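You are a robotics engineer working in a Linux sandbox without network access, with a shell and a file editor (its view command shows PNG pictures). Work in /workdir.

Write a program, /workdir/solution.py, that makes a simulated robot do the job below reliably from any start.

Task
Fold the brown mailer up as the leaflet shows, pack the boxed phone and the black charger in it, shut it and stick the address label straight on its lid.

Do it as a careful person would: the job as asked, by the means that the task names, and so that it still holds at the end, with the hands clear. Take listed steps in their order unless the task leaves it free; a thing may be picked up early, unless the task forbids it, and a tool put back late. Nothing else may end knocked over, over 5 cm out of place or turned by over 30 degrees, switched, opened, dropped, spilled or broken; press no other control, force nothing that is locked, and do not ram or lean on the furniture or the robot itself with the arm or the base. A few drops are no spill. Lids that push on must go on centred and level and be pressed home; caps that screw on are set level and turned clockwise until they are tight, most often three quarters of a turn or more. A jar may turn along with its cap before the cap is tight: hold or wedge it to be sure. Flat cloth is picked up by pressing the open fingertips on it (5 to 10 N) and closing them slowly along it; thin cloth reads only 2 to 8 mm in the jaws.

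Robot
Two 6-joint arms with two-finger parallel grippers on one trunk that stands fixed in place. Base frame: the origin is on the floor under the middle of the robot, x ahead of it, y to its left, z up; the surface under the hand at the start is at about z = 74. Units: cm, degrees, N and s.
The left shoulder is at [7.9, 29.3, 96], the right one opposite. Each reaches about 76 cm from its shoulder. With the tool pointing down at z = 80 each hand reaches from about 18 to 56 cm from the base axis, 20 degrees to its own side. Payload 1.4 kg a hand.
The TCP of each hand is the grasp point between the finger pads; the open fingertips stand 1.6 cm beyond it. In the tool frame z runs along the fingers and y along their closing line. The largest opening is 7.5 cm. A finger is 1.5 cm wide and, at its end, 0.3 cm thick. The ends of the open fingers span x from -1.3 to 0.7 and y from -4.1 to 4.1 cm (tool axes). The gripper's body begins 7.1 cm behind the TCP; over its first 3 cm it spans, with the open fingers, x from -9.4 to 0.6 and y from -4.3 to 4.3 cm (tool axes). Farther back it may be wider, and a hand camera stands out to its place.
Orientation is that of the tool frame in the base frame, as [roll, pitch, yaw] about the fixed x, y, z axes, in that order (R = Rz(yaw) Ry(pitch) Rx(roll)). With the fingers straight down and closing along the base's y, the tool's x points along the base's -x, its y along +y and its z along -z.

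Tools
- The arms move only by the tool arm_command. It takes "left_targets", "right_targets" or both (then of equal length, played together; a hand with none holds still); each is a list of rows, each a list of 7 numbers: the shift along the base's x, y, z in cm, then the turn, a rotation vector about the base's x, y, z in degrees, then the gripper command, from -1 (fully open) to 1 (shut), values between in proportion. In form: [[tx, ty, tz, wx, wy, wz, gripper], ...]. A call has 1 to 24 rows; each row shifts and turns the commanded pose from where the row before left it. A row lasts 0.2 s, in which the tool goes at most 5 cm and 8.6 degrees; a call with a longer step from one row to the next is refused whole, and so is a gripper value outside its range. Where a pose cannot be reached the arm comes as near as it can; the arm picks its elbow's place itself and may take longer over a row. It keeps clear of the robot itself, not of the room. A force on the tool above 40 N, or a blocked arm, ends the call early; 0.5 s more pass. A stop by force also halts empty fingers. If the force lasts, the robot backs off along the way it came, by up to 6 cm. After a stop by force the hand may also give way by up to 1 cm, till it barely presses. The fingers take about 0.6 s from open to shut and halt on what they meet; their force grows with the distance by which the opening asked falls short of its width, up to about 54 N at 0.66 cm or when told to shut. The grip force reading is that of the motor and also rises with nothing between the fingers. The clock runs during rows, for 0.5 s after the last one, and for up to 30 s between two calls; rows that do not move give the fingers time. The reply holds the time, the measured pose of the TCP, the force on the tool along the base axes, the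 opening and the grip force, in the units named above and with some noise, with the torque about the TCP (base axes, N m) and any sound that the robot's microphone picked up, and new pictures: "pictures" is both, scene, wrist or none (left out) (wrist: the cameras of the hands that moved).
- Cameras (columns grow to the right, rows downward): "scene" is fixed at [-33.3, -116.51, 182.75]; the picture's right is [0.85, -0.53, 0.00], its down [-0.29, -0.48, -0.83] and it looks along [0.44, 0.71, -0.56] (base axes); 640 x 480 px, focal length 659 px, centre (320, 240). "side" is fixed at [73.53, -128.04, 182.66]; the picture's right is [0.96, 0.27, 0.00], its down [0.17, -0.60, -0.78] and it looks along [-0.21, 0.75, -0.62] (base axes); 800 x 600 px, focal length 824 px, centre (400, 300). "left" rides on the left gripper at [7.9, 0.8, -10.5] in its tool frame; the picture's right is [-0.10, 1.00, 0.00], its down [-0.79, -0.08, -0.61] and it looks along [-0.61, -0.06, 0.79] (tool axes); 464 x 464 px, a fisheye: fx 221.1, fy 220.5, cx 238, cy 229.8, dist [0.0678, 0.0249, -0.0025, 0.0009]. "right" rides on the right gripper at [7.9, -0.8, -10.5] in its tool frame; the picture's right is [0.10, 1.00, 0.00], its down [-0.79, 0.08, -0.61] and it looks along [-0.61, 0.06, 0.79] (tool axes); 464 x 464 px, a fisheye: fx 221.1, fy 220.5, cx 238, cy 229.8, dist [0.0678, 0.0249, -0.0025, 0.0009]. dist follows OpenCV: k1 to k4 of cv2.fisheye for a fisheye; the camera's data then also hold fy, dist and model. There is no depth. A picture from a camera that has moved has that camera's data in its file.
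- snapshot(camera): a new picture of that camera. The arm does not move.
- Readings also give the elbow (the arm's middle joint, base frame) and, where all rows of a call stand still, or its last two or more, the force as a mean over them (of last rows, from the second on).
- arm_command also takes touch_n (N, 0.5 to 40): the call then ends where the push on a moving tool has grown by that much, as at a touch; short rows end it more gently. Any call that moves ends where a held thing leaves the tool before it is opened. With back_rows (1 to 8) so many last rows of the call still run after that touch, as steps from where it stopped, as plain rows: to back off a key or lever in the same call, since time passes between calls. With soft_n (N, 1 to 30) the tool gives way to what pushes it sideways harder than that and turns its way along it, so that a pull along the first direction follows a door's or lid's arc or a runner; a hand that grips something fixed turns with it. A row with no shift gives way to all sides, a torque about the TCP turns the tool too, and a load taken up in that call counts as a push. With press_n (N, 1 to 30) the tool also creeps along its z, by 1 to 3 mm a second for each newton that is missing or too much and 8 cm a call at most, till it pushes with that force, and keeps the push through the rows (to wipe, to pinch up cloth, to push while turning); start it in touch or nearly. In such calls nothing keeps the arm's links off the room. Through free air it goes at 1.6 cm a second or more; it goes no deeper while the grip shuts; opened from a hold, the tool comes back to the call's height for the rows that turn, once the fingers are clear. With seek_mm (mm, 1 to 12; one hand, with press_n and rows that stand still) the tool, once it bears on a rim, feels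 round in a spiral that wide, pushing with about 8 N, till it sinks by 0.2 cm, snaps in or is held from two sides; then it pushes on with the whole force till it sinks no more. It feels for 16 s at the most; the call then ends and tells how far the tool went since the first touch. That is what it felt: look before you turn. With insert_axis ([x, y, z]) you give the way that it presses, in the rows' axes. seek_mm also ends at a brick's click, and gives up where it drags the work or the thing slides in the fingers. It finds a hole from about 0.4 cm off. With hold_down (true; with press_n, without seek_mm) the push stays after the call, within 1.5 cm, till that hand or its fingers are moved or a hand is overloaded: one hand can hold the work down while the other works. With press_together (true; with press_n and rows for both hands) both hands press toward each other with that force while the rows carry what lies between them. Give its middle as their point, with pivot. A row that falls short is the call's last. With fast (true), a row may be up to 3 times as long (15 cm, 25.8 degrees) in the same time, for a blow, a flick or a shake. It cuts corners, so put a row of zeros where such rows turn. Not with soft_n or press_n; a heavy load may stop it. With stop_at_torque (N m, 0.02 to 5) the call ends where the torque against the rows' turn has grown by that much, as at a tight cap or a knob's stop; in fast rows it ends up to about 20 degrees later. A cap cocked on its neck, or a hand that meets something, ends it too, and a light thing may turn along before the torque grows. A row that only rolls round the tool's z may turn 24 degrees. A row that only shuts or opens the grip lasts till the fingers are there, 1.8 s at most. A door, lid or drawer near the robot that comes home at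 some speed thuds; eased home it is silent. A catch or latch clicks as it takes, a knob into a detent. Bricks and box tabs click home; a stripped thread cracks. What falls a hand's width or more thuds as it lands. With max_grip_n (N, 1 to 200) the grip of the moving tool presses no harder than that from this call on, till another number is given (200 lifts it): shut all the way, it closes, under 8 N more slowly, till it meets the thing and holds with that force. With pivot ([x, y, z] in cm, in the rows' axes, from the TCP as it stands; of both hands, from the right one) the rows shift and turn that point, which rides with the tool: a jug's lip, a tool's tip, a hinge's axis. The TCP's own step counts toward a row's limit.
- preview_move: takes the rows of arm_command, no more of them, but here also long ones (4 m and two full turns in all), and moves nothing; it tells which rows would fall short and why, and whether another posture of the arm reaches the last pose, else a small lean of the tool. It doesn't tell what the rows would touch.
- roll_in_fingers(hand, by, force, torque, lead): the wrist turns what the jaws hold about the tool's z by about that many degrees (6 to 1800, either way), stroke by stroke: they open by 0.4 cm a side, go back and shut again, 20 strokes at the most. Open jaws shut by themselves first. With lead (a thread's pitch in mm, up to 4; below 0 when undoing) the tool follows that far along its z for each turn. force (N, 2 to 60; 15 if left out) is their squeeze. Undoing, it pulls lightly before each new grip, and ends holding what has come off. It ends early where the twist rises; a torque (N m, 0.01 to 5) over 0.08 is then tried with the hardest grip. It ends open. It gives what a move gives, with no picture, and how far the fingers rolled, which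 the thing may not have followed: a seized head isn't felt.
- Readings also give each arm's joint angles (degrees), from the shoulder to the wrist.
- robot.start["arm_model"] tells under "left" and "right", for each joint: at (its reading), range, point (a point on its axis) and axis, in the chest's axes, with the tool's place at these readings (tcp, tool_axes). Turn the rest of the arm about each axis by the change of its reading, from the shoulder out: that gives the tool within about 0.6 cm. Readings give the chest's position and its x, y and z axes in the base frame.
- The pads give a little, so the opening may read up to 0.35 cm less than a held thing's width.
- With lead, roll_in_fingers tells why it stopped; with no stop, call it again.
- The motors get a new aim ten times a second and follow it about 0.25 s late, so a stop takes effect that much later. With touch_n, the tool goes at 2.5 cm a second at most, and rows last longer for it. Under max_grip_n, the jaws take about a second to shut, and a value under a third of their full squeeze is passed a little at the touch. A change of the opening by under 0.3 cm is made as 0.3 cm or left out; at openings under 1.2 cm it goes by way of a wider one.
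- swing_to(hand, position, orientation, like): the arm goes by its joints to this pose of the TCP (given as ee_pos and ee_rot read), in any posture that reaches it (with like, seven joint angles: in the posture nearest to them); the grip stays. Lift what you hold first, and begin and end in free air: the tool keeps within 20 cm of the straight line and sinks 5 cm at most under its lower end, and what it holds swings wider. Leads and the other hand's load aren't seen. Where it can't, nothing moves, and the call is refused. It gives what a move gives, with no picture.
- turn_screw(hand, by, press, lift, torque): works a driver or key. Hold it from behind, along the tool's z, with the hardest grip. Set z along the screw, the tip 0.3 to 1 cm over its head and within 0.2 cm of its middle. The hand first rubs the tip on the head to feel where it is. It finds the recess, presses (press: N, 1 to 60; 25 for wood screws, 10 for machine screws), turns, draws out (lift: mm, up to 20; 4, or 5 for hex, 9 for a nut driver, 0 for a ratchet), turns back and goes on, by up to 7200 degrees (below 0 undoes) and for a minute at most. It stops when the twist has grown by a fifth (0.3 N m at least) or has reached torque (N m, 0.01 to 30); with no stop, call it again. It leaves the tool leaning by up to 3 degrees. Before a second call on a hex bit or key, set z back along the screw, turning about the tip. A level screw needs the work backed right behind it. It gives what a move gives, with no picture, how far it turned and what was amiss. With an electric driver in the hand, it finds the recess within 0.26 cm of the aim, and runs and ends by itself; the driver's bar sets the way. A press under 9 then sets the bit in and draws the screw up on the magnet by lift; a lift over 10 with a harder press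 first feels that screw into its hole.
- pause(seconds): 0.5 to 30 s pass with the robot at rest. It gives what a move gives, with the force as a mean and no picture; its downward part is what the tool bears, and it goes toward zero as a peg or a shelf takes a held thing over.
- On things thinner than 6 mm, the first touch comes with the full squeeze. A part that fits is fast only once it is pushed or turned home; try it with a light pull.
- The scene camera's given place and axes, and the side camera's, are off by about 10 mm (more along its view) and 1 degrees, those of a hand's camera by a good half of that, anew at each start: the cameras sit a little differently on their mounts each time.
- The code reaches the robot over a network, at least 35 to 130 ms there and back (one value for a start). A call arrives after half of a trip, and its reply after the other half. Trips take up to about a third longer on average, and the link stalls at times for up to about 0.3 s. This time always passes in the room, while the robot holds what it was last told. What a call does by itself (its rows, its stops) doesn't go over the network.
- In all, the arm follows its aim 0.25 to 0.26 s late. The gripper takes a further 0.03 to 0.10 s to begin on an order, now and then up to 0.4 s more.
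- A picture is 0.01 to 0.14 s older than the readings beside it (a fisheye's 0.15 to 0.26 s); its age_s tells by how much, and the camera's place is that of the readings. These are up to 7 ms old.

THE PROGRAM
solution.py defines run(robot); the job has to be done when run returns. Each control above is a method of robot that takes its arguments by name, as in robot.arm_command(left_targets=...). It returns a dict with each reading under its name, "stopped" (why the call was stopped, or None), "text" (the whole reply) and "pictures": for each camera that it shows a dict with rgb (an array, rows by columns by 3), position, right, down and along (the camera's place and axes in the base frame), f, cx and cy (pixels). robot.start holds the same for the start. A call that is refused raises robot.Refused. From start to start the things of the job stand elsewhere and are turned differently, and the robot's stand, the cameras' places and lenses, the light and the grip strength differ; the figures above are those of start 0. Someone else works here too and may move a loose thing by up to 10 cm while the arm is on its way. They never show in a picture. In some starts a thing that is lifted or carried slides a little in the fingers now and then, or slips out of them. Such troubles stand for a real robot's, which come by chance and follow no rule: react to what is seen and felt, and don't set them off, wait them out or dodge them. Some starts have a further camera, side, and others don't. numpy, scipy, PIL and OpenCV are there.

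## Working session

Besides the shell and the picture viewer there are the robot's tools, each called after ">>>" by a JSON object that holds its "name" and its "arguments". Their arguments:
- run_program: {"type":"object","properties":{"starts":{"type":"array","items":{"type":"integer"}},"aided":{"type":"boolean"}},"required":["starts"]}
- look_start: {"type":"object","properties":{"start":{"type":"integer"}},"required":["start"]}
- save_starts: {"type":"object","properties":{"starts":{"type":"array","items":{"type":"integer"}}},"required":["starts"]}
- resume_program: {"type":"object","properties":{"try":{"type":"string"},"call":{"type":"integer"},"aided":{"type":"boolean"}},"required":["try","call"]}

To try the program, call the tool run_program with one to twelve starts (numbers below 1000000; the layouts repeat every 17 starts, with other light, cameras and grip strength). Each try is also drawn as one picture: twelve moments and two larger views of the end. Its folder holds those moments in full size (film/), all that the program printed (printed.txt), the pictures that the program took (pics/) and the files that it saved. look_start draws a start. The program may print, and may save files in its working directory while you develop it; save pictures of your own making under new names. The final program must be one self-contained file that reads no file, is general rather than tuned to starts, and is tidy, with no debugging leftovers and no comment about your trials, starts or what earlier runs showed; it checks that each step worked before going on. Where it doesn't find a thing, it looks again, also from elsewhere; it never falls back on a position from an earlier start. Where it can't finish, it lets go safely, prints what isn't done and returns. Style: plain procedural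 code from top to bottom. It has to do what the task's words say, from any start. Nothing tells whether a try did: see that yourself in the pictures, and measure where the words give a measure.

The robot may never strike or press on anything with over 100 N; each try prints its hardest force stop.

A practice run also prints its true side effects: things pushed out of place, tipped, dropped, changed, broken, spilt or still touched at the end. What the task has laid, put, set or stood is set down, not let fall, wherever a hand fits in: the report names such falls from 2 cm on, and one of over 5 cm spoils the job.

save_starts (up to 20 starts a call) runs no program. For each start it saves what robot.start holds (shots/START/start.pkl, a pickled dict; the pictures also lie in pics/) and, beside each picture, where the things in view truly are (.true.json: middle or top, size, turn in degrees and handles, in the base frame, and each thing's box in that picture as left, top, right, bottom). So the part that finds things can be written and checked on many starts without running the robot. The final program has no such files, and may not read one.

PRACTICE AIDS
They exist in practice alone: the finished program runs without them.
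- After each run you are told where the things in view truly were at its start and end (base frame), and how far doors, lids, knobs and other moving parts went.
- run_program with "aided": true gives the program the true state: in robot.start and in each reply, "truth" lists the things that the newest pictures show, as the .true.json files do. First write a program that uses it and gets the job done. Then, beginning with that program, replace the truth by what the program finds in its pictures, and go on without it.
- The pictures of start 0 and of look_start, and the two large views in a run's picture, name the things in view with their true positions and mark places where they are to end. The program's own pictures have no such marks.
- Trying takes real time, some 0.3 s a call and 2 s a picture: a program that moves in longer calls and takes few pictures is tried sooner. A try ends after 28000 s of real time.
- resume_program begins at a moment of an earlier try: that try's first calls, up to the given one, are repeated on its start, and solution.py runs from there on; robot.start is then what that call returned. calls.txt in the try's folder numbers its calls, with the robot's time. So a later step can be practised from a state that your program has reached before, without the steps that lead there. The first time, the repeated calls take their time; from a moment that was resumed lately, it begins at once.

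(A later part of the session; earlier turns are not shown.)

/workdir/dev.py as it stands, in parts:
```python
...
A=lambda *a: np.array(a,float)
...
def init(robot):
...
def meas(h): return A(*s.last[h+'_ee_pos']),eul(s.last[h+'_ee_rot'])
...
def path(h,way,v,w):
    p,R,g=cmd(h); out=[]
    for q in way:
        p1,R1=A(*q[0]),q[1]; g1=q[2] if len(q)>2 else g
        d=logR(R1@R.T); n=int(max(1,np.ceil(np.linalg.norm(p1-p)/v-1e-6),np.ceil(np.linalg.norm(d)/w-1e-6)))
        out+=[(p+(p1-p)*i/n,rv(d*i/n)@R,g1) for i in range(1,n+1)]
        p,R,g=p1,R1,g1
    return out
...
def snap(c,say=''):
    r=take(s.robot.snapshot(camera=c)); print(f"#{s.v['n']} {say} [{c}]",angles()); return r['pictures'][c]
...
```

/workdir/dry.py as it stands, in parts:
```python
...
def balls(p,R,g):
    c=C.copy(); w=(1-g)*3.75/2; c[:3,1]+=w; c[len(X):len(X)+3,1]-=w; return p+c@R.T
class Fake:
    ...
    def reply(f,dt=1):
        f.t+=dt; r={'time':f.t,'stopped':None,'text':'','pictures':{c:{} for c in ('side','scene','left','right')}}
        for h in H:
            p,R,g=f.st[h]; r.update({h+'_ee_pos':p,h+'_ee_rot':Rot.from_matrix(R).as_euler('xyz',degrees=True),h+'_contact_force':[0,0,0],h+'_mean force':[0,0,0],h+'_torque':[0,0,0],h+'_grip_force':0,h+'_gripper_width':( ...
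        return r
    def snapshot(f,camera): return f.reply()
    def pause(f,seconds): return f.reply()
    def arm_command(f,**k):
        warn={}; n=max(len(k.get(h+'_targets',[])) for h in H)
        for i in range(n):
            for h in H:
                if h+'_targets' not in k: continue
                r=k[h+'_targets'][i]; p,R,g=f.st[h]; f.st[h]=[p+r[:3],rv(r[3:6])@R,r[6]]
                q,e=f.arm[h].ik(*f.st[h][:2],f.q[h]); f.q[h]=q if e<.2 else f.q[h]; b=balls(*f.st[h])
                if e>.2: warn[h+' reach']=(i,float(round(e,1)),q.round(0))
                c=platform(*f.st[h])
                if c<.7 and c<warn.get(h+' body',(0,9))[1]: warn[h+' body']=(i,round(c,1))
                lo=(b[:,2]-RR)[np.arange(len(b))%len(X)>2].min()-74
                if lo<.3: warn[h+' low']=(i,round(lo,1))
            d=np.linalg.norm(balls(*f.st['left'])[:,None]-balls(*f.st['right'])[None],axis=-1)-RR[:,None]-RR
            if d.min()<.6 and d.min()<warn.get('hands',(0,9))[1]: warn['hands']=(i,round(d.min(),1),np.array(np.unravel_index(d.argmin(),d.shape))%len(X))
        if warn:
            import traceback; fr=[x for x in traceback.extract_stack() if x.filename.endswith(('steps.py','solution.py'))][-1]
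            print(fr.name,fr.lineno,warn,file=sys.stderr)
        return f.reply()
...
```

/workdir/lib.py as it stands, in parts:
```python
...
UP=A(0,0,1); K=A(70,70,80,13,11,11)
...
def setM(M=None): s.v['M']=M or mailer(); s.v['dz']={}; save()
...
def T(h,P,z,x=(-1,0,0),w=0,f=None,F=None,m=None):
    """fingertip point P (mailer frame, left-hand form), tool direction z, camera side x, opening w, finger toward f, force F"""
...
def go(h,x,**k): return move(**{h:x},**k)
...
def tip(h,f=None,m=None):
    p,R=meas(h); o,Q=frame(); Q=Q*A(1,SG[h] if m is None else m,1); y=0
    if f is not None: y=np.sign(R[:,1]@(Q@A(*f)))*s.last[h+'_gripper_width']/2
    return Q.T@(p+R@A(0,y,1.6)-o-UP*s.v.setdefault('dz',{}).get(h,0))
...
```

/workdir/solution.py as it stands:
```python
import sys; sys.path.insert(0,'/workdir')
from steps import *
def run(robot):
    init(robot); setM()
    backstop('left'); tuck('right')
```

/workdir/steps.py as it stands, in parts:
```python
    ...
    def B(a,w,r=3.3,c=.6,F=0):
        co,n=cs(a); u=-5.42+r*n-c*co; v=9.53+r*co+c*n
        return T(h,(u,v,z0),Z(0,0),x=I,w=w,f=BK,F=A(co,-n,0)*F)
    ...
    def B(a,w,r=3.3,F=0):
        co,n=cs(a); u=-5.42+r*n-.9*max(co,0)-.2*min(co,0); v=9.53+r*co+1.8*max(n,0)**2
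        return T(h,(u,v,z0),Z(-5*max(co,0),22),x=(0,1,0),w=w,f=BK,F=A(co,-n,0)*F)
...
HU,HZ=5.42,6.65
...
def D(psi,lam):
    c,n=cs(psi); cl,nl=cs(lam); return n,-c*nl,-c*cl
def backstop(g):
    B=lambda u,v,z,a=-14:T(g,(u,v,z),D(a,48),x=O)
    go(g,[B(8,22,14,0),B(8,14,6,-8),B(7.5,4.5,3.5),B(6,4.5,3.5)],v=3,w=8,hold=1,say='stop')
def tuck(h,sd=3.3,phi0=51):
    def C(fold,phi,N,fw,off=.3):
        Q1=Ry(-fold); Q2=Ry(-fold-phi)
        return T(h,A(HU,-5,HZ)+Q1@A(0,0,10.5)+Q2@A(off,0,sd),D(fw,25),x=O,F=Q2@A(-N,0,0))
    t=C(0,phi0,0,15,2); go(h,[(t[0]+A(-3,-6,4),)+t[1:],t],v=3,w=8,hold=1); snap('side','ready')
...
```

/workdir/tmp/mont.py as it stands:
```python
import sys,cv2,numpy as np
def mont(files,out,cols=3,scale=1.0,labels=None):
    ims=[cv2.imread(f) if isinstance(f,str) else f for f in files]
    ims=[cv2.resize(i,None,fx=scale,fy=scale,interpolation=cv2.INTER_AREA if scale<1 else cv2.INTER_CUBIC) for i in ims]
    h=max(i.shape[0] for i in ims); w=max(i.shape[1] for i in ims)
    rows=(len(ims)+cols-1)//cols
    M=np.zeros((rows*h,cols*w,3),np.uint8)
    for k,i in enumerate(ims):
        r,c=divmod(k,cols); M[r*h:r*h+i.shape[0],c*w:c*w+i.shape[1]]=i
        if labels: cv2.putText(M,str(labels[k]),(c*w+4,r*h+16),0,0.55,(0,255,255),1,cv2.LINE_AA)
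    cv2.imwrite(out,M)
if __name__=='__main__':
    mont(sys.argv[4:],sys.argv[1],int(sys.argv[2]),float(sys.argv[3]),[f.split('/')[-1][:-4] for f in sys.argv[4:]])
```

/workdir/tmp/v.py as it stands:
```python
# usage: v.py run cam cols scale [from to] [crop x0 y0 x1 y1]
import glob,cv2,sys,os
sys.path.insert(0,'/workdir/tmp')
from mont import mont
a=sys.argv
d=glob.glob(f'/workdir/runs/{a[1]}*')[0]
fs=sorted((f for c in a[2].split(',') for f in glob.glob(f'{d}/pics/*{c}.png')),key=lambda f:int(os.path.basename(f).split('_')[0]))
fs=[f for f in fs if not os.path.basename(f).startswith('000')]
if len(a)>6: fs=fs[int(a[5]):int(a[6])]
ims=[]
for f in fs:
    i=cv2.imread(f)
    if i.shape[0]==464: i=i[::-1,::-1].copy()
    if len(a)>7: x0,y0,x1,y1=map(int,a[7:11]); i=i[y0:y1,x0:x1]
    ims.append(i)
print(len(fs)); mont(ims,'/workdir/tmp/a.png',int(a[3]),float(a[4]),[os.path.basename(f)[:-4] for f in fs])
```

View /workdir/tmp/a.png

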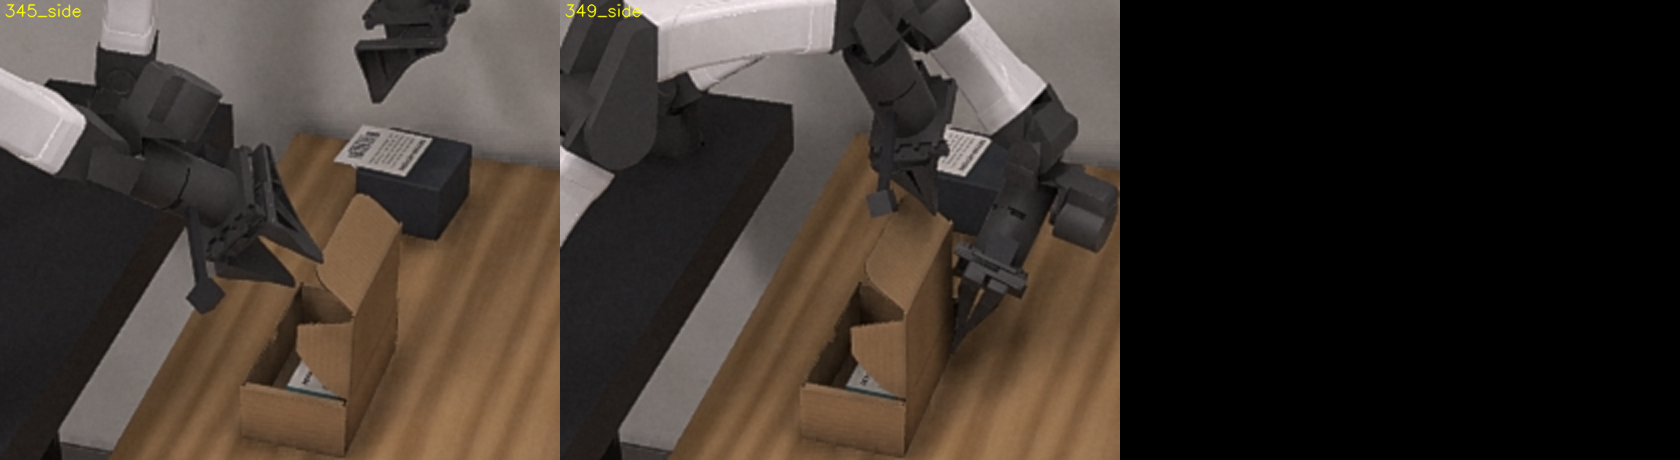

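```bash
cd /workdir && python - <<'E'
s=open('dry.py').read()
s=s.replace("            if d.min()<.6 and","""            for h in H:
                P=f.arm[h].fk(f.q[h])[2]; L=np.array([P[2]+(P[3]-P[2])*k for k in np.linspace(0,1,7)]+[P[4]])
                P=f.arm[OT[h]].fk(f.q[OT[h]])[2]; B=np.vstack([balls(*f.st[OT[h]]),[P[2]+(P[3]-P[2])*k for k in np.linspace(0,1,7)],[P[4]]])
                e=np.linalg.norm(L[:,None]-B[None],axis=-1)-4-np.r_[RR,[4]*8]
                if e.min()<3 and e.min()<warn.get(h+' arm',(0,9))[1]: warn[h+' arm']=(i,round(e.min(),1),np.unravel_index(e.argmin(),e.shape))
            if d.min()<.6 and""")
open('dry.py','w').write(s)
E
python dry.py 055 289; sed -i 's/A(HU,-5,HZ)+Q1@A(0,0,10.5)+Q2@A(off,0,sd),D(fw,25)/A(HU,-2,HZ)+Q1@A(0,0,10.5)+Q2@A(off,0,sd),D(fw,40)/; s/B(7.5,4.5,3.5),B(6,4.5,3.5)/B(7.5,2,3.5),B(6,2,3.5)/' steps.py; python dry.py 055 289
```

```text
dry ok
dry oktuck 277 {'left arm': (2, 2.8, (3, 15))}
```

>>> {"name": "resume_program", "arguments": {"try": "055_start0", "call": 289, "aided": true}}

```text
start 0: the program ran to its end; ended at 407 s after 13 calls; force stops 0; side effects: parcel lid is still touched; black charger was let fall 2 cm into its place; picture: runs/057_start0/film.png
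truly, at the start (base frame, cm): brown mailer middle [36.8, 4.6, 74.1], turned -67.0 degrees; boxed phone middle [41.8, -31.6, 74.8], turned -22.0 degrees; brown mailer inside top [37.1, 4.8, 74.3], turned -67.0 degrees; black charger middle [25.6, -16.5, 75.0], turned -101.0 degrees; address label middle [35.1, 44.9, 81.5], turned -98.0 degrees; brown mailer left outer wall middle [31.7, 16.7, 74.1], turned to -0.0 degrees (shut 90.0, open 0.0); brown mailer right front ear middle [33.5, -9.6, 74.1], turned to -0.0 degrees (shut 90.0, open 0.0); brown mailer left back ear middle [40.0, 18.9, 74.1], turned to 0.0 degrees (shut 90.0, open 0.0); brown mailer left wall top middle [30.3, 20.0, 74.1], turned to 0.0 degrees (shut 90.0, open 0.0); brown mailer left inner wall middle [29.0, 23.3, 74.1], turned to 0.0 degrees (shut 90.0, open 0.0); brown mailer left front ear middle [24.3, 12.3, 74.1], turned to -0.0 degrees (shut 90.0, open 0.0); brown mailer back wall middle [44.8, 8.0, 74.1], turned to -0.0 degrees (shut 90.0, open 0.0); brown mailer right outer wall middle [41.8, -7.4, 74.1], turned to -0.0 degrees (shut 90.0, open 0.0); brown mailer right wall top middle [43.2, -10.8, 74.1], turned to 0.0 degrees (shut 90.0, open 0.0); brown mailer left lid wing middle [48.3, 21.5, 74.1], turned to 0.0 degrees (shut 90.0, open 0.0); brown mailer right inner wall middle [44.6, -14.0, 74.1], turned to 0.0 degrees (shut 90.0, open 0.0)
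truly, at the end (base frame, cm): brown mailer middle [38.5, 5.5, 74.1], turned -89.0 degrees; boxed phone middle [38.3, 5.5, 75.1], turned 90.0 degrees; brown mailer inside top [38.9, 5.5, 74.3], turned -89.0 degrees; black charger middle [41.6, 7.4, 77.0], turned -89.0 degrees; address label middle [35.1, 44.9, 81.5], turned -98.0 degrees; brown mailer back wall middle [43.8, 5.6, 77.4], turned to 91.2 degrees (shut 90.0, open 0.0); brown mailer front wall middle [33.0, 5.4, 77.4], turned to 89.5 degrees (shut 90.0, open 0.0); brown mailer left inner wall middle [38.3, 14.6, 77.6], turned to 97.6 degrees (shut 90.0, open 0.0); brown mailer lid middle [42.0, 5.6, 85.6], turned to 18.2 degrees (shut 90.0, open 0.0); brown mailer left outer wall middle [38.3, 15.3, 77.4], turned to 89.6 degrees (shut 90.0, open 0.0); brown mailer left wall top middle [38.3, 15.0, 80.7], turned to 81.7 degrees (shut 90.0, open 0.0); brown mailer left lid wing middle [39.6, 14.1, 84.8], turned to 92.3 degrees (shut 90.0, open 0.0); brown mailer tuck flap middle [37.4, 5.5, 90.9], turned to 62.8 degrees (shut 90.0, open 0.0); brown mailer right front ear middle [35.6, -4.1, 77.3], turned to 89.5 degrees (shut 90.0, open 0.0); brown mailer right lid wing middle [39.9, -3.1, 84.8], turned to 93.2 degrees (shut 90.0, open 0.0); brown mailer right wall top middle [38.6, -4.0, 80.7], turned to 81.2 degrees (shut 90.0, open 0.0)
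truly, parts that move: brown mailer left outer wall turns from 90 (shut) to 0 (open) degrees: -0 at the start, -0 to 89.6 on the way, 89.6 at the end; brown mailer right front ear turns from 90 (shut) to 0 (open) degrees: -0 at the start, -0 to 89.5 on the way, 89.5 at the end; brown mailer left back ear turns from 90 (shut) to 0 (open) degrees: 0 at the start, 0 to 0 on the way, 0 at the end; brown mailer left wall top turns from 90 (shut) to 0 (open) degrees: 0 at the start, 0 to 81.7 on the way, 81.7 at the end; brown mailer left inner wall turns from 90 (shut) to 0 (open) degrees: 0 at the start, 0 to 97.6 on the way, 97.6 at the end; brown mailer left front ear turns from 90 (shut) to 0 (open) degrees: -0 at the start, -0 to 89.5 on the way, 89.5 at the end; brown mailer back wall turns from 90 (shut) to 0 (open) degrees: -0 at the start, -0 to 91.2 on the way, 91.2 at the end; brown mailer right outer wall turns from 90 (shut) to 0 (open) degrees: -0 at the start, -0 to 89.6 on the way, 89.6 at the end
resumed 390.0 389.9
#287 stop l lag [ 0.16  0.3  -0.49] [ 1. -0. -0.] F [ 4. -0. -1.] w 0.0 
#289 ready [side] M=(37.5, 5.8, 74.1, -90.0, 0) bw=91 fw=90 l=1 lfe=90 liw=98 llw=92 low=90 lwt=82 rbe=90 rlw=93 tf=51
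#291 (30, 69, 1.5, 25) [side] M=(37.5, 5.8, 74.1, -90.0, 0) bw=91 fw=90 l=19 lfe=90 liw=98 llw=92 low=90 lwt=82 rbe=90 rlw=93 tf=83
[-2.23 -2.73 16.72] [6.12 2.31 3.02]
#293 (48, 95, 3.5, 45) [side] M=(37.5, 5.8, 74.1, -90.0, 0) bw=91 fw=90 l=35 lfe=90 liw=98 llw=92 low=90 lwt=82 rbe=90 rlw=93 tf=109
[-3.66 -2.51 13.32] [6.11 2.31 3.02]
#295 (50, 114, 4.5, 55) [side] M=(38.6, 5.5, 74.1, -90.0, 0) bw=91 fw=90 l=35 lfe=90 liw=98 llw=92 low=90 lwt=82 rlw=93 rwt=81 tf=117
[-2.79 -2.07 12.17] [6.2  2.28 3.02]
#297 (68, 112, 4, 55) [side] M=(38.5, 5.5, 74.1, -89.0, 0) bw=91 fw=90 l=18 lfe=90 liw=98 llw=92 low=90 lwt=82 rlw=93 rwt=81 tf=63
[-3.29 -1.46  8.31] [6.2  2.28 3.03]
#299 free [side] M=(38.5, 5.5, 74.1, -89.0, 0) bw=91 fw=90 l=18 lfe=90 liw=98 llw=92 low=90 lwt=82 rlw=93 rwt=81 tf=63
```

```bash
cd /workdir && sed -i 's/e.min()<3 and/e.min()<4 and/' dry.py; python tmp/v.py 057 side 3 2 1 14 240 100 520 330; tail -1 runs/057_start0/calls.txt
```

```text
6
302 407.0 s snapshot
```

View /workdir/tmp/a.png

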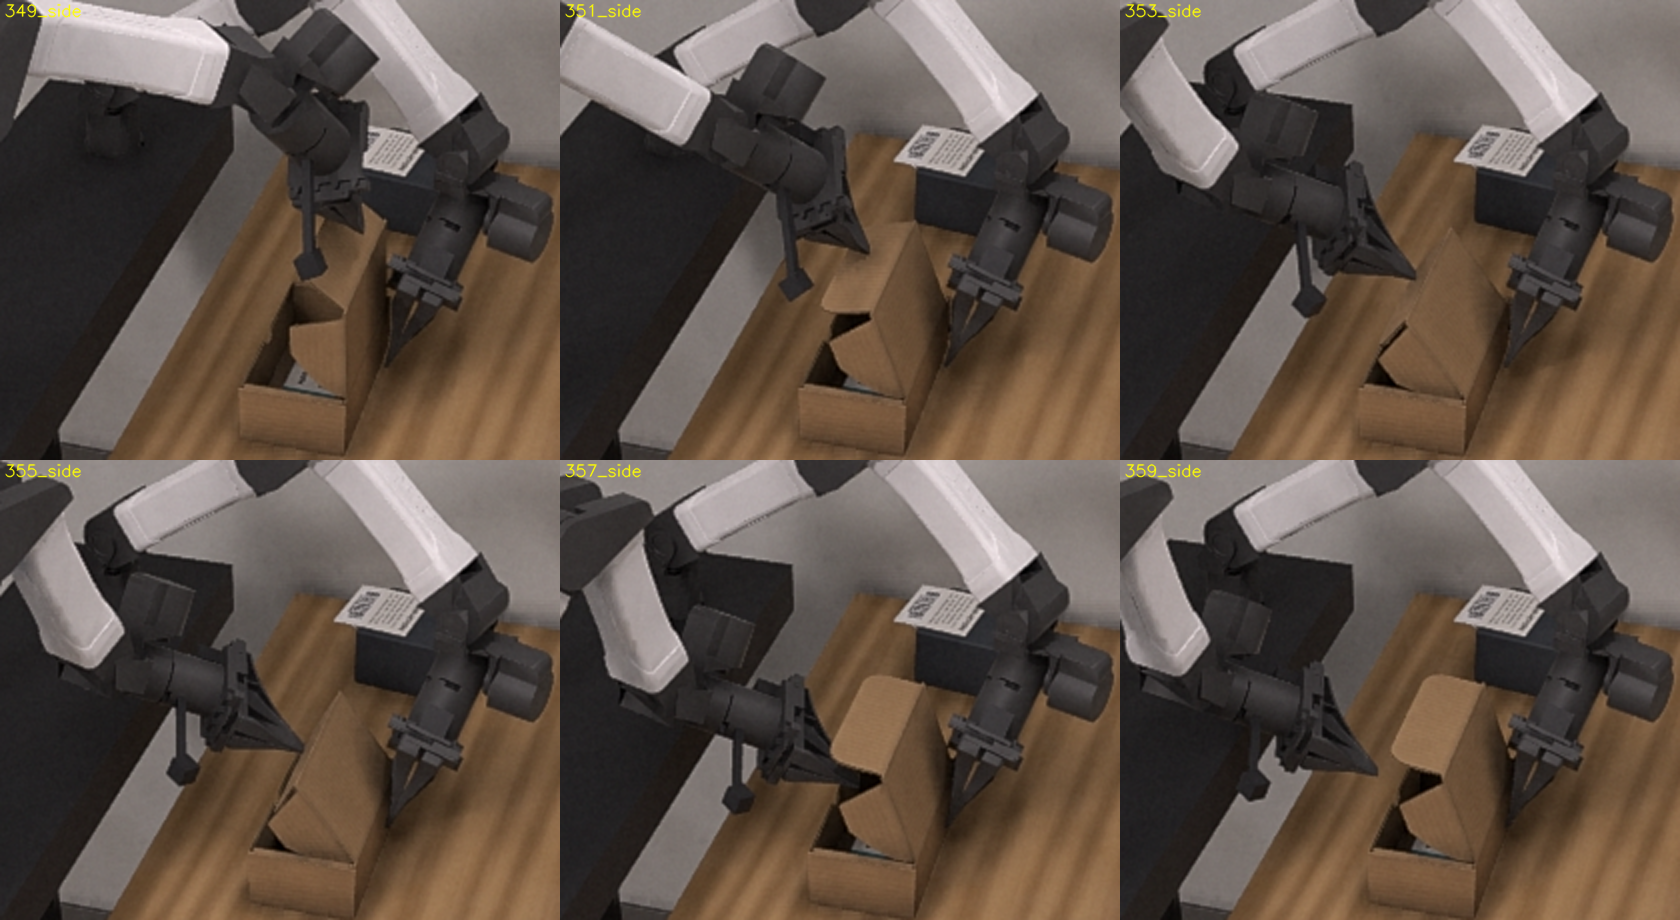

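```bash
cd /workdir && cat > solution.py <<'E'
import sys; sys.path.insert(0,'/workdir')
from steps import *
def run(robot):
    init(robot); setM(); h='right'
    go('left',[T('left',(8,14,6),D(-8,48),x=O),T('left',(4,24,14),D(0,48),x=O)],v=3)
    def L(fold,N,off=.3): return T(h,A(HU,0,HZ)+Ry(-fold)@A(off,0,8.5),D(-8+fold*.15,35),x=O,F=Ry(-fold)@A(-N,0,0))
    go(h,[T(h,(-9,0,21),D(30,35),x=O),T(h,(2,0,22),D(0,35),x=O),L(18,0,2.5)],v=3,hold=1)
    for a in (30,40,50,60,70):
        go(h,L(a,1.5),v=1,hold=1,say=str(a)); snap('side'); print(tip(h))
    snap('left')
E
python dry.py 057 302
```

```text
dry ok
```

>>> {"name": "resume_program", "arguments": {"try": "057_start0", "call": 302, "aided": true}}

```text
start 0: the program ran to its end; ended at 421 s after 13 calls; force stops 0; side effects: parcel lid is still touched; black charger was let fall 2 cm into its place; picture: runs/058_start0/film.png
truly, at the start (base frame, cm): brown mailer middle [36.8, 4.6, 74.1], turned -67.0 degrees; boxed phone middle [41.8, -31.6, 74.8], turned -22.0 degrees; brown mailer inside top [37.1, 4.8, 74.3], turned -67.0 degrees; black charger middle [25.6, -16.5, 75.0], turned -101.0 degrees; address label middle [35.1, 44.9, 81.5], turned -98.0 degrees; brown mailer left outer wall middle [31.7, 16.7, 74.1], turned to -0.0 degrees (shut 90.0, open 0.0); brown mailer right front ear middle [33.5, -9.6, 74.1], turned to -0.0 degrees (shut 90.0, open 0.0); brown mailer left back ear middle [40.0, 18.9, 74.1], turned to 0.0 degrees (shut 90.0, open 0.0); brown mailer left wall top middle [30.3, 20.0, 74.1], turned to 0.0 degrees (shut 90.0, open 0.0); brown mailer left inner wall middle [29.0, 23.3, 74.1], turned to 0.0 degrees (shut 90.0, open 0.0); brown mailer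 left front ear middle [24.3, 12.3, 74.1], turned to -0.0 degrees (shut 90.0, open 0.0); brown mailer back wall middle [44.8, 8.0, 74.1], turned to -0.0 degrees (shut 90.0, open 0.0); brown mailer right outer wall middle [41.8, -7.4, 74.1], turned to -0.0 degrees (shut 90.0, open 0.0); brown mailer right wall top middle [43.2, -10.8, 74.1], turned to 0.0 degrees (shut 90.0, open 0.0); brown mailer left lid wing middle [48.3, 21.5, 74.1], turned to 0.0 degrees (shut 90.0, open 0.0); brown mailer right inner wall middle [44.6, -14.0, 74.1], turned to 0.0 degrees (shut 90.0, open 0.0)
truly, at the end (base frame, cm): brown mailer middle [32.5, 6.1, 74.1], turned -99.0 degrees; boxed phone middle [32.4, 6.2, 75.1], turned 79.0 degrees; brown mailer inside top [32.9, 6.0, 74.3], turned -99.0 degrees; black charger middle [35.9, 7.3, 77.0], turned -99.0 degrees; address label middle [35.1, 44.9, 81.5], turned -98.0 degrees; brown mailer lid middle [35.6, 5.6, 85.4], turned to 23.5 degrees (shut 90.0, open 0.0); brown mailer back wall middle [37.8, 5.3, 77.4], turned to 91.2 degrees (shut 90.0, open 0.0); brown mailer right lid wing middle [32.1, -2.5, 84.4], turned to 93.0 degrees (shut 90.0, open 0.0); brown mailer tuck flap middle [30.6, 6.4, 90.3], turned to 61.9 degrees (shut 90.0, open 0.0); brown mailer right wall top middle [31.1, -3.3, 80.7], turned to 81.2 degrees (shut 90.0, open 0.0); brown mailer left lid wing middle [34.8, 14.4, 84.4], turned to 92.1 degrees (shut 90.0, open 0.0); brown mailer right back ear middle [34.0, -3.8, 77.2], turned to 89.5 degrees (shut 90.0, open 0.0); brown mailer right inner wall middle [31.1, -2.9, 77.6], turned to 98.1 degrees (shut 90.0, open 0.0); brown mailer right outer wall middle [31.0, -3.7, 77.4], turned to 89.6 degrees (shut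 90.0, open 0.0); brown mailer front wall middle [27.2, 6.9, 77.4], turned to 89.5 degrees (shut 90.0, open 0.0); brown mailer left wall top middle [34.0, 15.5, 80.7], turned to 81.7 degrees (shut 90.0, open 0.0)
truly, parts that move: brown mailer left outer wall turns from 90 (shut) to 0 (open) degrees: -0 at the start, -0 to 89.6 on the way, 89.6 at the end; brown mailer right front ear turns from 90 (shut) to 0 (open) degrees: -0 at the start, -0 to -0 on the way, -0 at the end; brown mailer left back ear turns from 90 (shut) to 0 (open) degrees: 0 at the start, 0 to 0 on the way, 0 at the end; brown mailer left wall top turns from 90 (shut) to 0 (open) degrees: 0 at the start, 0 to 81.7 on the way, 81.7 at the end; brown mailer left inner wall turns from 90 (shut) to 0 (open) degrees: 0 at the start, 0 to 97.6 on the way, 97.6 at the end; brown mailer left front ear turns from 90 (shut) to 0 (open) degrees: -0 at the start, -0 to 89.5 on the way, 89.5 at the end; brown mailer back wall turns from 90 (shut) to 0 (open) degrees: -0 at the start, -0 to 91.2 on the way, 91.2 at the end; brown mailer right outer wall turns from 90 (shut) to 0 (open) degrees: -0 at the start, -0 to 89.6 on the way, 89.6 at the end
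resumed 407.0 407.0
#301 30 r lag [ 0.86 -0.03 -0.05] [ 0. -1. -0.] F [4. 2. 1.] w 0.0 
#302  [side] M=(37.3, 5.6, 74.1, -92.0, 0) bw=91 fw=90 l=24 llw=92 lwt=82 rbe=90 riw=98 rlw=93 row=90 rwt=81 tf=63
[ 1.32  0.16 13.56]
#303 40 r lag [1.17 0.15 0.36] [ 1. -2. -0.] F [3. 1. 1.] w 0.0 
#304  [side] M=(36.6, 5.6, 74.1, -93.0, 0) bw=91 fw=90 l=27 llw=92 lwt=82 rbe=90 riw=98 rlw=93 row=90 rwt=81 tf=62
[ 0.45  0.06 13.07]
#305 50 r lag [1.6  0.35 0.92] [ 2. -3. -0.] F [4. 2. 1.] w 0.0 
#306  [side] M=(35.8, 5.7, 74.1, -94.0, 0) bw=91 fw=90 l=27 llw=92 lwt=82 rbe=90 riw=98 rlw=93 row=90 rwt=81 tf=62
[-0.11 -0.07 12.56]
#307 60 r lag [1.43 0.45 0.87] [ 2. -3.  0.] F [2. 1. 1.] w 0.0 
#308  [side] M=(33.7, 5.9, 74.1, -97.0, 0) bw=91 fw=90 l=21 llw=92 lwt=82 rbe=90 riw=98 rlw=93 row=90 rwt=81 tf=62
[-1.08 -0.1  11.29]
#309 70 r lag [1.22 0.45 0.85] [ 1. -2. -0.] F [2. 1. 1.] w 0.0 
#310  [side] M=(32.5, 6.1, 74.1, -99.0, 0) bw=91 fw=90 l=24 llw=92 lwt=82 rbe=90 riw=98 rlw=93 row=90 rwt=81 tf=62
[-1.86 -0.03  9.92]
#311  [left] M=(32.5, 6.1, 74.1, -99.0, 0) bw=91 fw=90 l=24 liw=98 llw=92 lwt=82 riw=98 rlw=93 row=90 rwt=81 tf=62
```

```bash
cd /workdir && python tmp/v.py 058 side 3 2 1 14 240 130 520 330; cp tmp/a.png tmp/b.png;  python tmp/v.py 058 left 1 1.5; tail -1 runs/058_start0/calls.txt; python -c "
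import cv2,numpy as np
a=cv2.imread('tmp/a.png');b=cv2.imread('tmp/b.png');b[400:,1120:1520]=cv2.resize(a,(400,400));cv2.imwrite('tmp/a.png',b)"
```

```text
5
1
315 420.5 s snapshot
```

View /workdir/tmp/a.png

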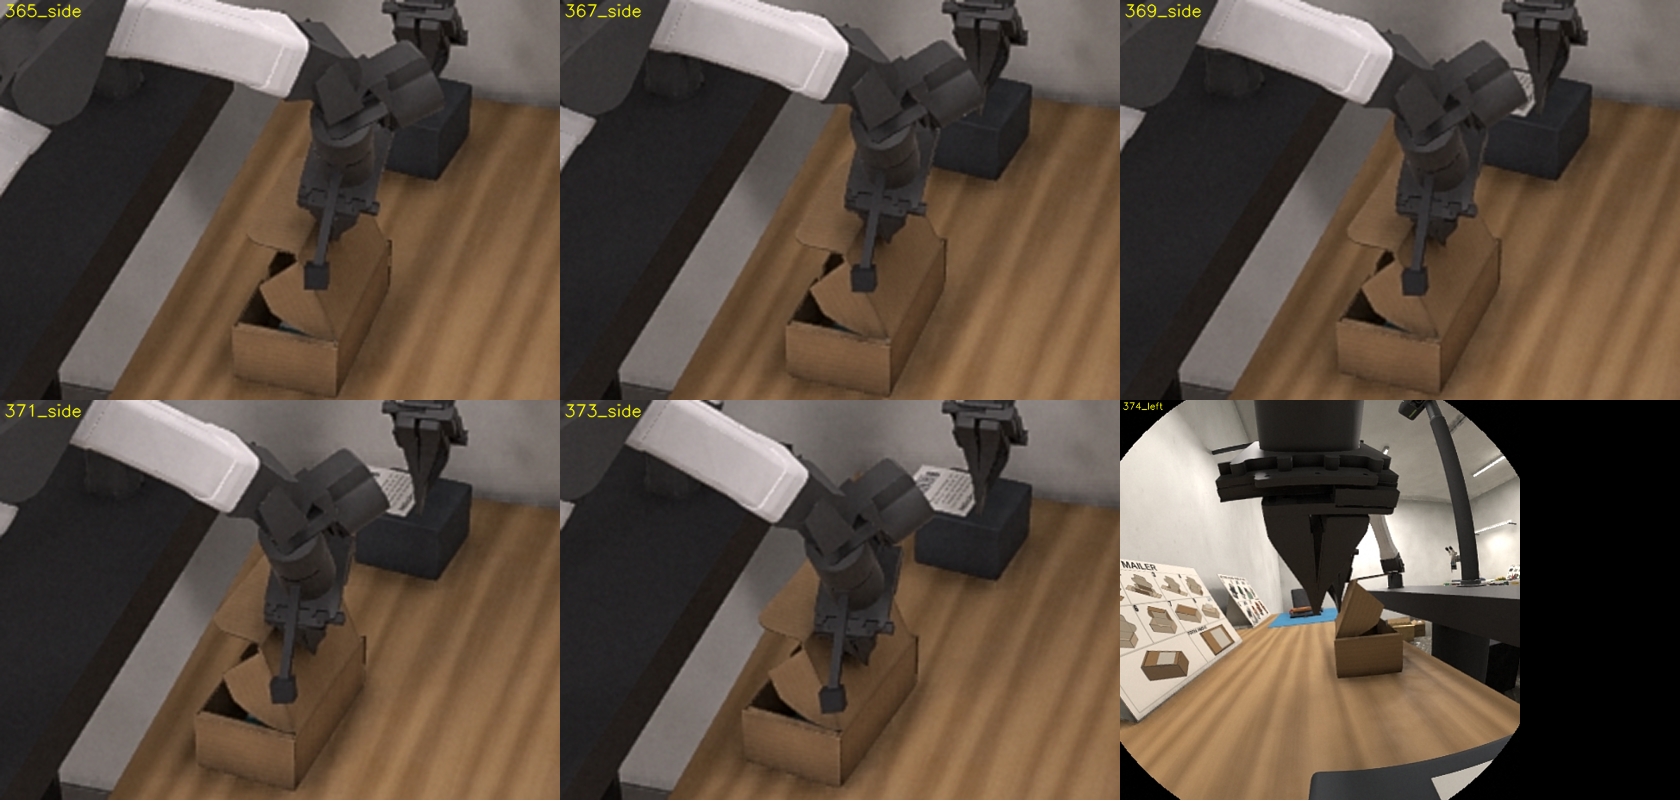

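```bash
cd /workdir && cat > solution.py <<'E'
import sys; sys.path.insert(0,'/workdir')
from steps import *
def run(robot):
    init(robot); setM(); h='right'
    go('left',[T('left',(8,14,6),D(-8,48),x=O),T('left',(2,20,9),D(0,20),x=O)],v=3)
    def L(fold,N,off=.3): return T(h,A(HU,0,HZ)+Ry(-fold)@(A(0,0,10.5)+Ry(-68)@A(off,0,1.3)),D(5+fold*.3,25),x=O,F=(0,0,-N))
    go(h,[T(h,(-9,0,21),D(30,35),x=O),L(18,0,2.5)],v=3,hold=1)
    for a in (30,40,50,60,70):
        go(h,L(a,2.5),v=1,hold=1,say=str(a)); snap('left'); snap('side'); print(tip(h))
E
python dry.py 057 302
```

```text
dry ok
```

>>> {"name": "resume_program", "arguments": {"try": "057_start0", "call": 302, "aided": true}}

```text
start 0: the program ran to its end; ended at 421 s after 17 calls; force stops 0; side effects: parcel flap is still touched; black charger was let fall 2 cm into its place; picture: runs/059_start0/film.png
truly, at the start (base frame, cm): brown mailer middle [36.8, 4.6, 74.1], turned -67.0 degrees; boxed phone middle [41.8, -31.6, 74.8], turned -22.0 degrees; brown mailer inside top [37.1, 4.8, 74.3], turned -67.0 degrees; black charger middle [25.6, -16.5, 75.0], turned -101.0 degrees; address label middle [35.1, 44.9, 81.5], turned -98.0 degrees; brown mailer left outer wall middle [31.7, 16.7, 74.1], turned to -0.0 degrees (shut 90.0, open 0.0); brown mailer right front ear middle [33.5, -9.6, 74.1], turned to -0.0 degrees (shut 90.0, open 0.0); brown mailer left back ear middle [40.0, 18.9, 74.1], turned to 0.0 degrees (shut 90.0, open 0.0); brown mailer left wall top middle [30.3, 20.0, 74.1], turned to 0.0 degrees (shut 90.0, open 0.0); brown mailer left inner wall middle [29.0, 23.3, 74.1], turned to 0.0 degrees (shut 90.0, open 0.0); brown mailer left front ear middle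 [24.3, 12.3, 74.1], turned to -0.0 degrees (shut 90.0, open 0.0); brown mailer back wall middle [44.8, 8.0, 74.1], turned to -0.0 degrees (shut 90.0, open 0.0); brown mailer right outer wall middle [41.8, -7.4, 74.1], turned to -0.0 degrees (shut 90.0, open 0.0); brown mailer right wall top middle [43.2, -10.8, 74.1], turned to 0.0 degrees (shut 90.0, open 0.0); brown mailer left lid wing middle [48.3, 21.5, 74.1], turned to 0.0 degrees (shut 90.0, open 0.0); brown mailer right inner wall middle [44.6, -14.0, 74.1], turned to 0.0 degrees (shut 90.0, open 0.0)
truly, at the end (base frame, cm): brown mailer middle [38.5, 5.5, 74.1], turned -89.0 degrees; boxed phone middle [38.3, 5.6, 75.1], turned 90.0 degrees; brown mailer inside top [38.9, 5.5, 74.3], turned -89.0 degrees; address label middle [35.1, 44.9, 81.5], turned -98.0 degrees; brown mailer tuck flap middle [32.3, 5.4, 81.6], turned to 76.9 degrees (shut 90.0, open 0.0); brown mailer front wall middle [33.0, 5.4, 77.4], turned to 89.5 degrees (shut 90.0, open 0.0); brown mailer lid middle [38.8, 5.5, 82.4], turned to 69.5 degrees (shut 90.0, open 0.0); brown mailer right lid wing middle [38.2, -3.1, 80.1], turned to 93.2 degrees (shut 90.0, open 0.0); brown mailer right wall top middle [38.7, -4.0, 80.7], turned to 81.2 degrees (shut 90.0, open 0.0); brown mailer right front ear middle [35.6, -4.1, 77.3], turned to 89.5 degrees (shut 90.0, open 0.0); brown mailer left wall top middle [38.2, 15.0, 80.7], turned to 81.6 degrees (shut 90.0, open 0.0); brown mailer right inner wall middle [38.7, -3.6, 77.6], turned to 98.1 degrees (shut 90.0, open 0.0); brown mailer left lid wing middle [37.8, 14.1, 80.1], turned to 92.3 degrees (shut 90.0, open 0.0); brown mailer right outer wall middle [38.7, -4.3, 77.4], turned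 to 89.6 degrees (shut 90.0, open 0.0); brown mailer left outer wall middle [38.2, 15.4, 77.4], turned to 89.6 degrees (shut 90.0, open 0.0); brown mailer back wall middle [43.8, 5.6, 77.4], turned to 91.2 degrees (shut 90.0, open 0.0)
truly, parts that move: brown mailer left outer wall turns from 90 (shut) to 0 (open) degrees: -0 at the start, -0 to 89.6 on the way, 89.6 at the end; brown mailer right front ear turns from 90 (shut) to 0 (open) degrees: -0 at the start, -0 to 89.5 on the way, 89.5 at the end; brown mailer left back ear turns from 90 (shut) to 0 (open) degrees: 0 at the start, 0 to 0 on the way, 0 at the end; brown mailer left wall top turns from 90 (shut) to 0 (open) degrees: 0 at the start, 0 to 81.7 on the way, 81.6 at the end; brown mailer left inner wall turns from 90 (shut) to 0 (open) degrees: 0 at the start, 0 to 97.7 on the way, 97.7 at the end; brown mailer left front ear turns from 90 (shut) to 0 (open) degrees: -0 at the start, -0 to -0 on the way, -0 at the end; brown mailer back wall turns from 90 (shut) to 0 (open) degrees: -0 at the start, -0 to 91.2 on the way, 91.2 at the end; brown mailer right outer wall turns from 90 (shut) to 0 (open) degrees: -0 at the start, -0 to 89.6 on the way, 89.6 at the end
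resumed 407.0 407.0
#301 30 r lag [0.06 0.25 0.89] [1. 0. 0.] F [0. 0. 5.] w 0.0 
#302  [left] M=(38.4, 5.5, 74.1, -89.0, 0) bw=91 fw=90 l=31 liw=98 llw=92 low=90 lwt=82 riw=98 rlw=93 rwt=81 tf=84
#303  [side] M=(38.4, 5.5, 74.1, -89.0, 0) bw=91 fw=90 l=31 liw=98 llw=92 low=90 lwt=82 riw=98 rlw=93 rwt=81 tf=84
[-1.71  0.34 15.49]
#304 40 r lag [0.16 0.32 0.73] [1. 0. 0.] F [1. 1. 4.] w 0.0 
#305  [left] M=(38.4, 5.5, 74.1, -89.0, 0) fw=90 l=42 liw=98 llw=92 low=90 lwt=82 rfe=90 riw=98 rlw=93 rwt=81 tf=86
#306  [side] M=(38.4, 5.5, 74.1, -89.0, 0) fw=90 l=42 liw=98 llw=92 low=90 lwt=82 rfe=90 riw=98 rlw=93 rwt=81 tf=86
[-3.14  0.31 14.05]
#307 50 r lag [0.16 0.37 0.48] [1. 0. 0.] F [1. 2. 3.] w 0.0 
#308  [left] M=(38.4, 5.5, 74.1, -89.0, 0) fw=90 l=54 liw=98 llw=92 low=90 lwt=82 rfe=90 riw=98 rlw=93 rwt=81 tf=85
#309  [side] M=(38.4, 5.5, 74.1, -89.0, 0) fw=90 l=54 liw=98 llw=92 low=90 lwt=82 rfe=90 riw=98 rlw=93 rwt=81 tf=85
[-4.42  0.31 12.28]
#310 60 r lag [0.26 0.48 0.63] [ 1. -0.  0.] F [0. 1. 3.] w 0.0 
#311  [left] M=(38.4, 5.5, 74.1, -89.0, 0) fw=90 l=63 llw=92 low=90 lwt=82 rfe=90 riw=98 rlw=93 row=90 rwt=81 tf=79
#312  [side] M=(38.4, 5.5, 74.1, -89.0, 0) fw=90 l=63 llw=92 low=90 lwt=82 rfe=90 riw=98 rlw=93 row=90 rwt=81 tf=79
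[-5.3   0.23 10.72]
#313 70 r lag [0.37 0.51 1.13] [ 1. -1.  0.] F [-0. -0.  4.] w 0.0 
#314  [left] M=(38.5, 5.5, 74.1, -89.0, 0) fw=90 l=70 llw=92 low=90 lwt=82 rfe=90 riw=98 rlw=93 row=90 rwt=81 tf=77
#315  [side] M=(38.5, 5.5, 74.1, -89.0, 0) fw=90 l=70 llw=92 low=90 lwt=82 rfe=90 riw=98 rlw=93 row=90 rwt=81 tf=77
[-5.84  0.22  9.37]
```

```bash
cd /workdir && python tmp/v.py 059 left 5 1.5 0 5 150 100 400 350; tail -1 runs/059_start0/calls.txt
```

```text
5
319 420.7 s snapshot
```

View /workdir/tmp/a.png

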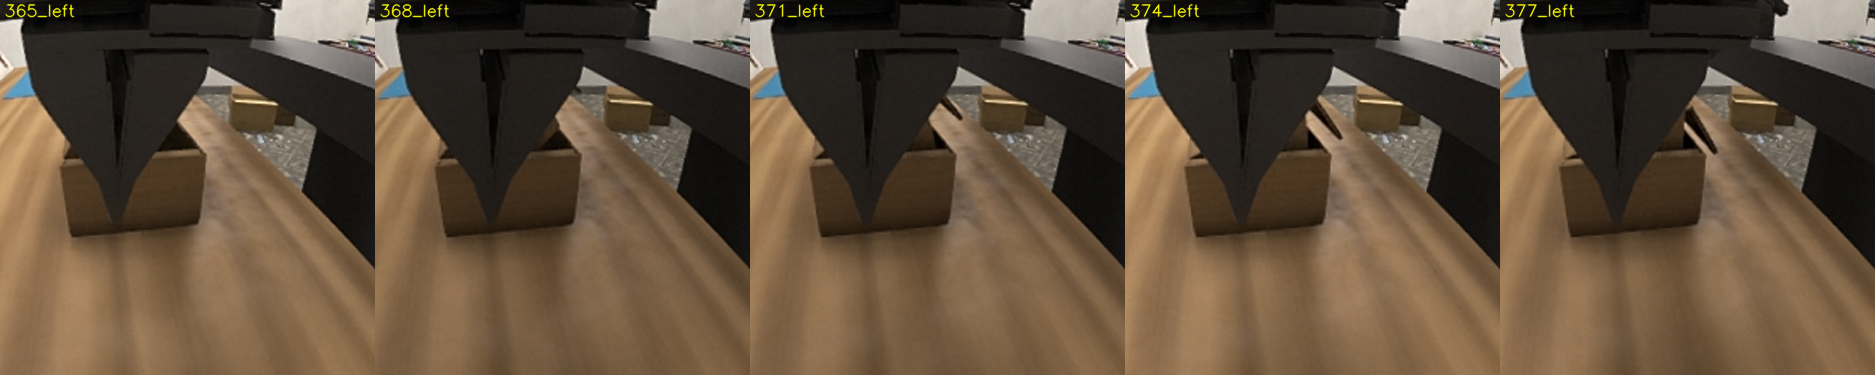

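```bash
cd /workdir
cat >> steps.py <<'E'
def tuck(h):
    def C(fold,phi,fw,w,sd=4,N=1.,off=.3):
        Q1=Ry(-fold); Q2=Ry(-fold-phi)
        return T(h,A(HU,-1,HZ)+Q1@A(0,0,10.5)+Q2@A(off,0,sd),D(fw,30),x=O,w=w,f=FR,F=Q2@A(-N,0,0)+Q1@A(-N,0,0))
    t=C(0,52,8,6,N=0,off=2); go(h,[(t[0]+A(-3,-6,3),)+t[1:],t],v=3,w=8,hold=1); snap('side','ready')
    for way in (((0,55,8,6,3.5,0),(10,75,8,6,3.5,.3),(20,92,8,6,3.5,.5)),((28,98,14,5),(36,102,22,4.2),(44,108,35,4)),((50,114,45,4),),((58,114,52,3.9),(65,112,55,3.7)),((72,106,55,2.6,3),(78,100,50,1.5,1.8))):
        go(h,[C(*a) for a in way],v=1,hold=1); snap('side',str(way[-1])); print(tip(h,FR),tip(OT[h]))
    p,R=meas(h); go(h,(p-R[:,2]*3+UP*4,R,1),v=2); snap('side','free')
def shut(h):
    P=lambda z,F=None:T(h,(-3.5,0,z),D(10,25),x=O,F=F)
    go(h,P(13),hold=1); go(h,[P(6.8),P(6.8,(0,0,-5))],v=1,hold=1); snap('side','pressed'); go(h,P(14),v=2); snap('side','free')
E
cat > solution.py <<'E'
import sys; sys.path.insert(0,'/workdir')
from steps import *
def run(robot):
    init(robot); setM()
    backstop('left'); tuck('right'); go('left',[T('left',(8,14,6),D(-8,48),x=O),T('left',(2,24,12),D(0,20),x=O)],v=3); shut('right')
E
python dry.py 055 289
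```

```text
dry ok
```

>>> {"name": "resume_program", "arguments": {"try": "055_start0", "call": 289, "aided": true}}

```text
start 0: the program ran to its end; ended at 418 s after 21 calls; force stops 0; side effects: parcel flap is still touched; black charger was let fall 2 cm into its place; picture: runs/060_start0/film.png
truly, at the start (base frame, cm): brown mailer middle [36.8, 4.6, 74.1], turned -67.0 degrees; boxed phone middle [41.8, -31.6, 74.8], turned -22.0 degrees; brown mailer inside top [37.1, 4.8, 74.3], turned -67.0 degrees; black charger middle [25.6, -16.5, 75.0], turned -101.0 degrees; address label middle [35.1, 44.9, 81.5], turned -98.0 degrees; brown mailer left outer wall middle [31.7, 16.7, 74.1], turned to -0.0 degrees (shut 90.0, open 0.0); brown mailer right front ear middle [33.5, -9.6, 74.1], turned to -0.0 degrees (shut 90.0, open 0.0); brown mailer left back ear middle [40.0, 18.9, 74.1], turned to 0.0 degrees (shut 90.0, open 0.0); brown mailer left wall top middle [30.3, 20.0, 74.1], turned to 0.0 degrees (shut 90.0, open 0.0); brown mailer left inner wall middle [29.0, 23.3, 74.1], turned to 0.0 degrees (shut 90.0, open 0.0); brown mailer left front ear middle [24.3, 12.3, 74.1], turned to -0.0 degrees (shut 90.0, open 0.0); brown mailer back wall middle [44.8, 8.0, 74.1], turned to -0.0 degrees (shut 90.0, open 0.0); brown mailer right outer wall middle [41.8, -7.4, 74.1], turned to -0.0 degrees (shut 90.0, open 0.0); brown mailer right wall top middle [43.2, -10.8, 74.1], turned to 0.0 degrees (shut 90.0, open 0.0); brown mailer left lid wing middle [48.3, 21.5, 74.1], turned to 0.0 degrees (shut 90.0, open 0.0); brown mailer right inner wall middle [44.6, -14.0, 74.1], turned to 0.0 degrees (shut 90.0, open 0.0)
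truly, at the end (base frame, cm): brown mailer middle [41.1, 6.2, 74.1], turned -86.0 degrees; boxed phone middle [40.6, 6.2, 75.1], turned 93.0 degrees; brown mailer inside top [41.5, 6.3, 74.3], turned -86.0 degrees; black charger middle [45.1, 8.2, 76.2], turned -86.0 degrees; address label middle [35.1, 44.9, 81.5], turned -98.0 degrees; brown mailer tuck flap middle [35.7, 5.8, 86.8], turned to 54.8 degrees (shut 90.0, open 0.0); brown mailer lid middle [42.5, 6.3, 84.1], turned to 48.6 degrees (shut 90.0, open 0.0); brown mailer front wall middle [35.7, 5.8, 77.4], turned to 90.6 degrees (shut 90.0, open 0.0); brown mailer right lid wing middle [41.5, -2.3, 82.3], turned to 93.1 degrees (shut 90.0, open 0.0); brown mailer left lid wing middle [40.3, 14.8, 82.3], turned to 92.2 degrees (shut 90.0, open 0.0); brown mailer right wall top middle [41.8, -3.3, 80.7], turned to 81.3 degrees (shut 90.0, open 0.0); brown mailer right front ear middle [38.8, -3.5, 77.2], turned to 89.5 degrees (shut 90.0, open 0.0); brown mailer left wall top middle [40.4, 15.7, 80.7], turned to 81.5 degrees (shut 90.0, open 0.0); brown mailer right inner wall middle [41.8, -2.9, 77.6], turned to 98.0 degrees (shut 90.0, open 0.0); brown mailer right outer wall middle [41.8, -3.6, 77.4], turned to 89.6 degrees (shut 90.0, open 0.0); brown mailer left inner wall middle [40.4, 15.3, 77.6], turned to 97.8 degrees (shut 90.0, open 0.0)
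truly, parts that move: brown mailer left outer wall turns from 90 (shut) to 0 (open) degrees: -0 at the start, -0 to 89.6 on the way, 89.6 at the end; brown mailer right front ear turns from 90 (shut) to 0 (open) degrees: -0 at the start, -0 to 89.5 on the way, 89.5 at the end; brown mailer left back ear turns from 90 (shut) to 0 (open) degrees: 0 at the start, 0 to 0 on the way, 0 at the end; brown mailer left wall top turns from 90 (shut) to 0 (open) degrees: 0 at the start, 0 to 81.7 on the way, 81.5 at the end; brown mailer left inner wall turns from 90 (shut) to 0 (open) degrees: 0 at the start, 0 to 97.8 on the way, 97.8 at the end; brown mailer left front ear turns from 90 (shut) to 0 (open) degrees: -0 at the start, -0 to 89.5 on the way, 89.5 at the end; brown mailer back wall turns from 90 (shut) to 0 (open) degrees: -0 at the start, -0 to 91.2 on the way, 90.8 at the end; brown mailer right outer wall turns from 90 (shut) to 0 (open) degrees: -0 at the start, -0 to 89.6 on the way, 89.6 at the end
resumed 390.0 389.9
#287 stop l lag [ 0.18  0.31 -0.45] [ 0. -0. -0.] F [ 4. -0. -1.] w 0.0 
#289 ready [side] M=(37.5, 5.9, 74.1, -90.0, 0) bw=91 fw=90 l=1 lfe=90 liw=98 llw=92 low=90 lwt=82 rbe=90 riw=98 tf=51
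#291 (20, 92, 8, 6, 3.5, 0.5) [side] M=(37.5, 5.9, 74.1, -90.0, 0) bw=91 fw=90 l=22 lfe=90 liw=98 llw=92 low=90 lwt=82 rbe=90 rlw=93 tf=77
[-0.98 -1.1  16.61] [6.14 2.31 3.06]
#293 (44, 108, 35, 4) [side] M=(38.5, 6.1, 74.1, -91.0, 0) bw=91 fw=90 l=62 lfe=90 liw=98 llw=92 low=90 lwt=82 rlw=93 rwt=81 tf=73
[-4.77 -1.13 11.04] [6.16 2.3  3.05]
#295 (50, 114, 45, 4) [side] M=(39.0, 6.0, 74.1, -88.0, 0) bw=91 fw=90 l=70 lfe=90 liw=98 llw=92 low=90 lwt=82 rlw=93 rwt=81 tf=74
[-4.72 -0.86  9.63] [6.51 2.29 3.02]
#297 (65, 112, 55, 3.7) [side] M=(39.2, 6.0, 74.1, -87.0, 0) bw=91 fw=90 l=81 lfe=90 liw=98 llw=92 low=90 lwt=82 rlw=93 rwt=81 tf=74
[-5.15 -1.11  7.  ] [6.61 2.26 3.01]
#299 (78, 100, 50, 1.5, 1.8) [side] M=(39.3, 6.0, 74.1, -87.0, 0) bw=91 fw=90 l=85 lfe=90 liw=98 llw=92 low=90 lwt=82 rlw=93 rwt=81 tf=59
[-5.14 -1.1   7.06] [6.7  2.25 3.02]
#301 free [side] M=(39.3, 6.0, 74.1, -86.0, 0) bw=91 fw=91 l=51 lfe=90 liw=98 llw=92 low=90 lwt=82 rbe=90 rlw=93 tf=53
#305 pressed [side] M=(40.9, 6.1, 74.1, -85.0, 0) fw=91 l=80 lfe=90 liw=98 llw=92 lwt=82 riw=98 rlw=93 row=90 rwt=81 tf=62
#307 free [side] M=(41.1, 6.2, 74.1, -86.0, 0) fw=91 l=49 lfe=90 liw=98 llw=92 lwt=82 riw=98 rlw=93 row=90 rwt=81 tf=55
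```

```bash
cd /workdir && python tmp/v.py 060 side 3 2 1 14 240 130 520 330; tail -1 runs/060_start0/calls.txt
```

```text
9
310 418.4 s snapshot
```

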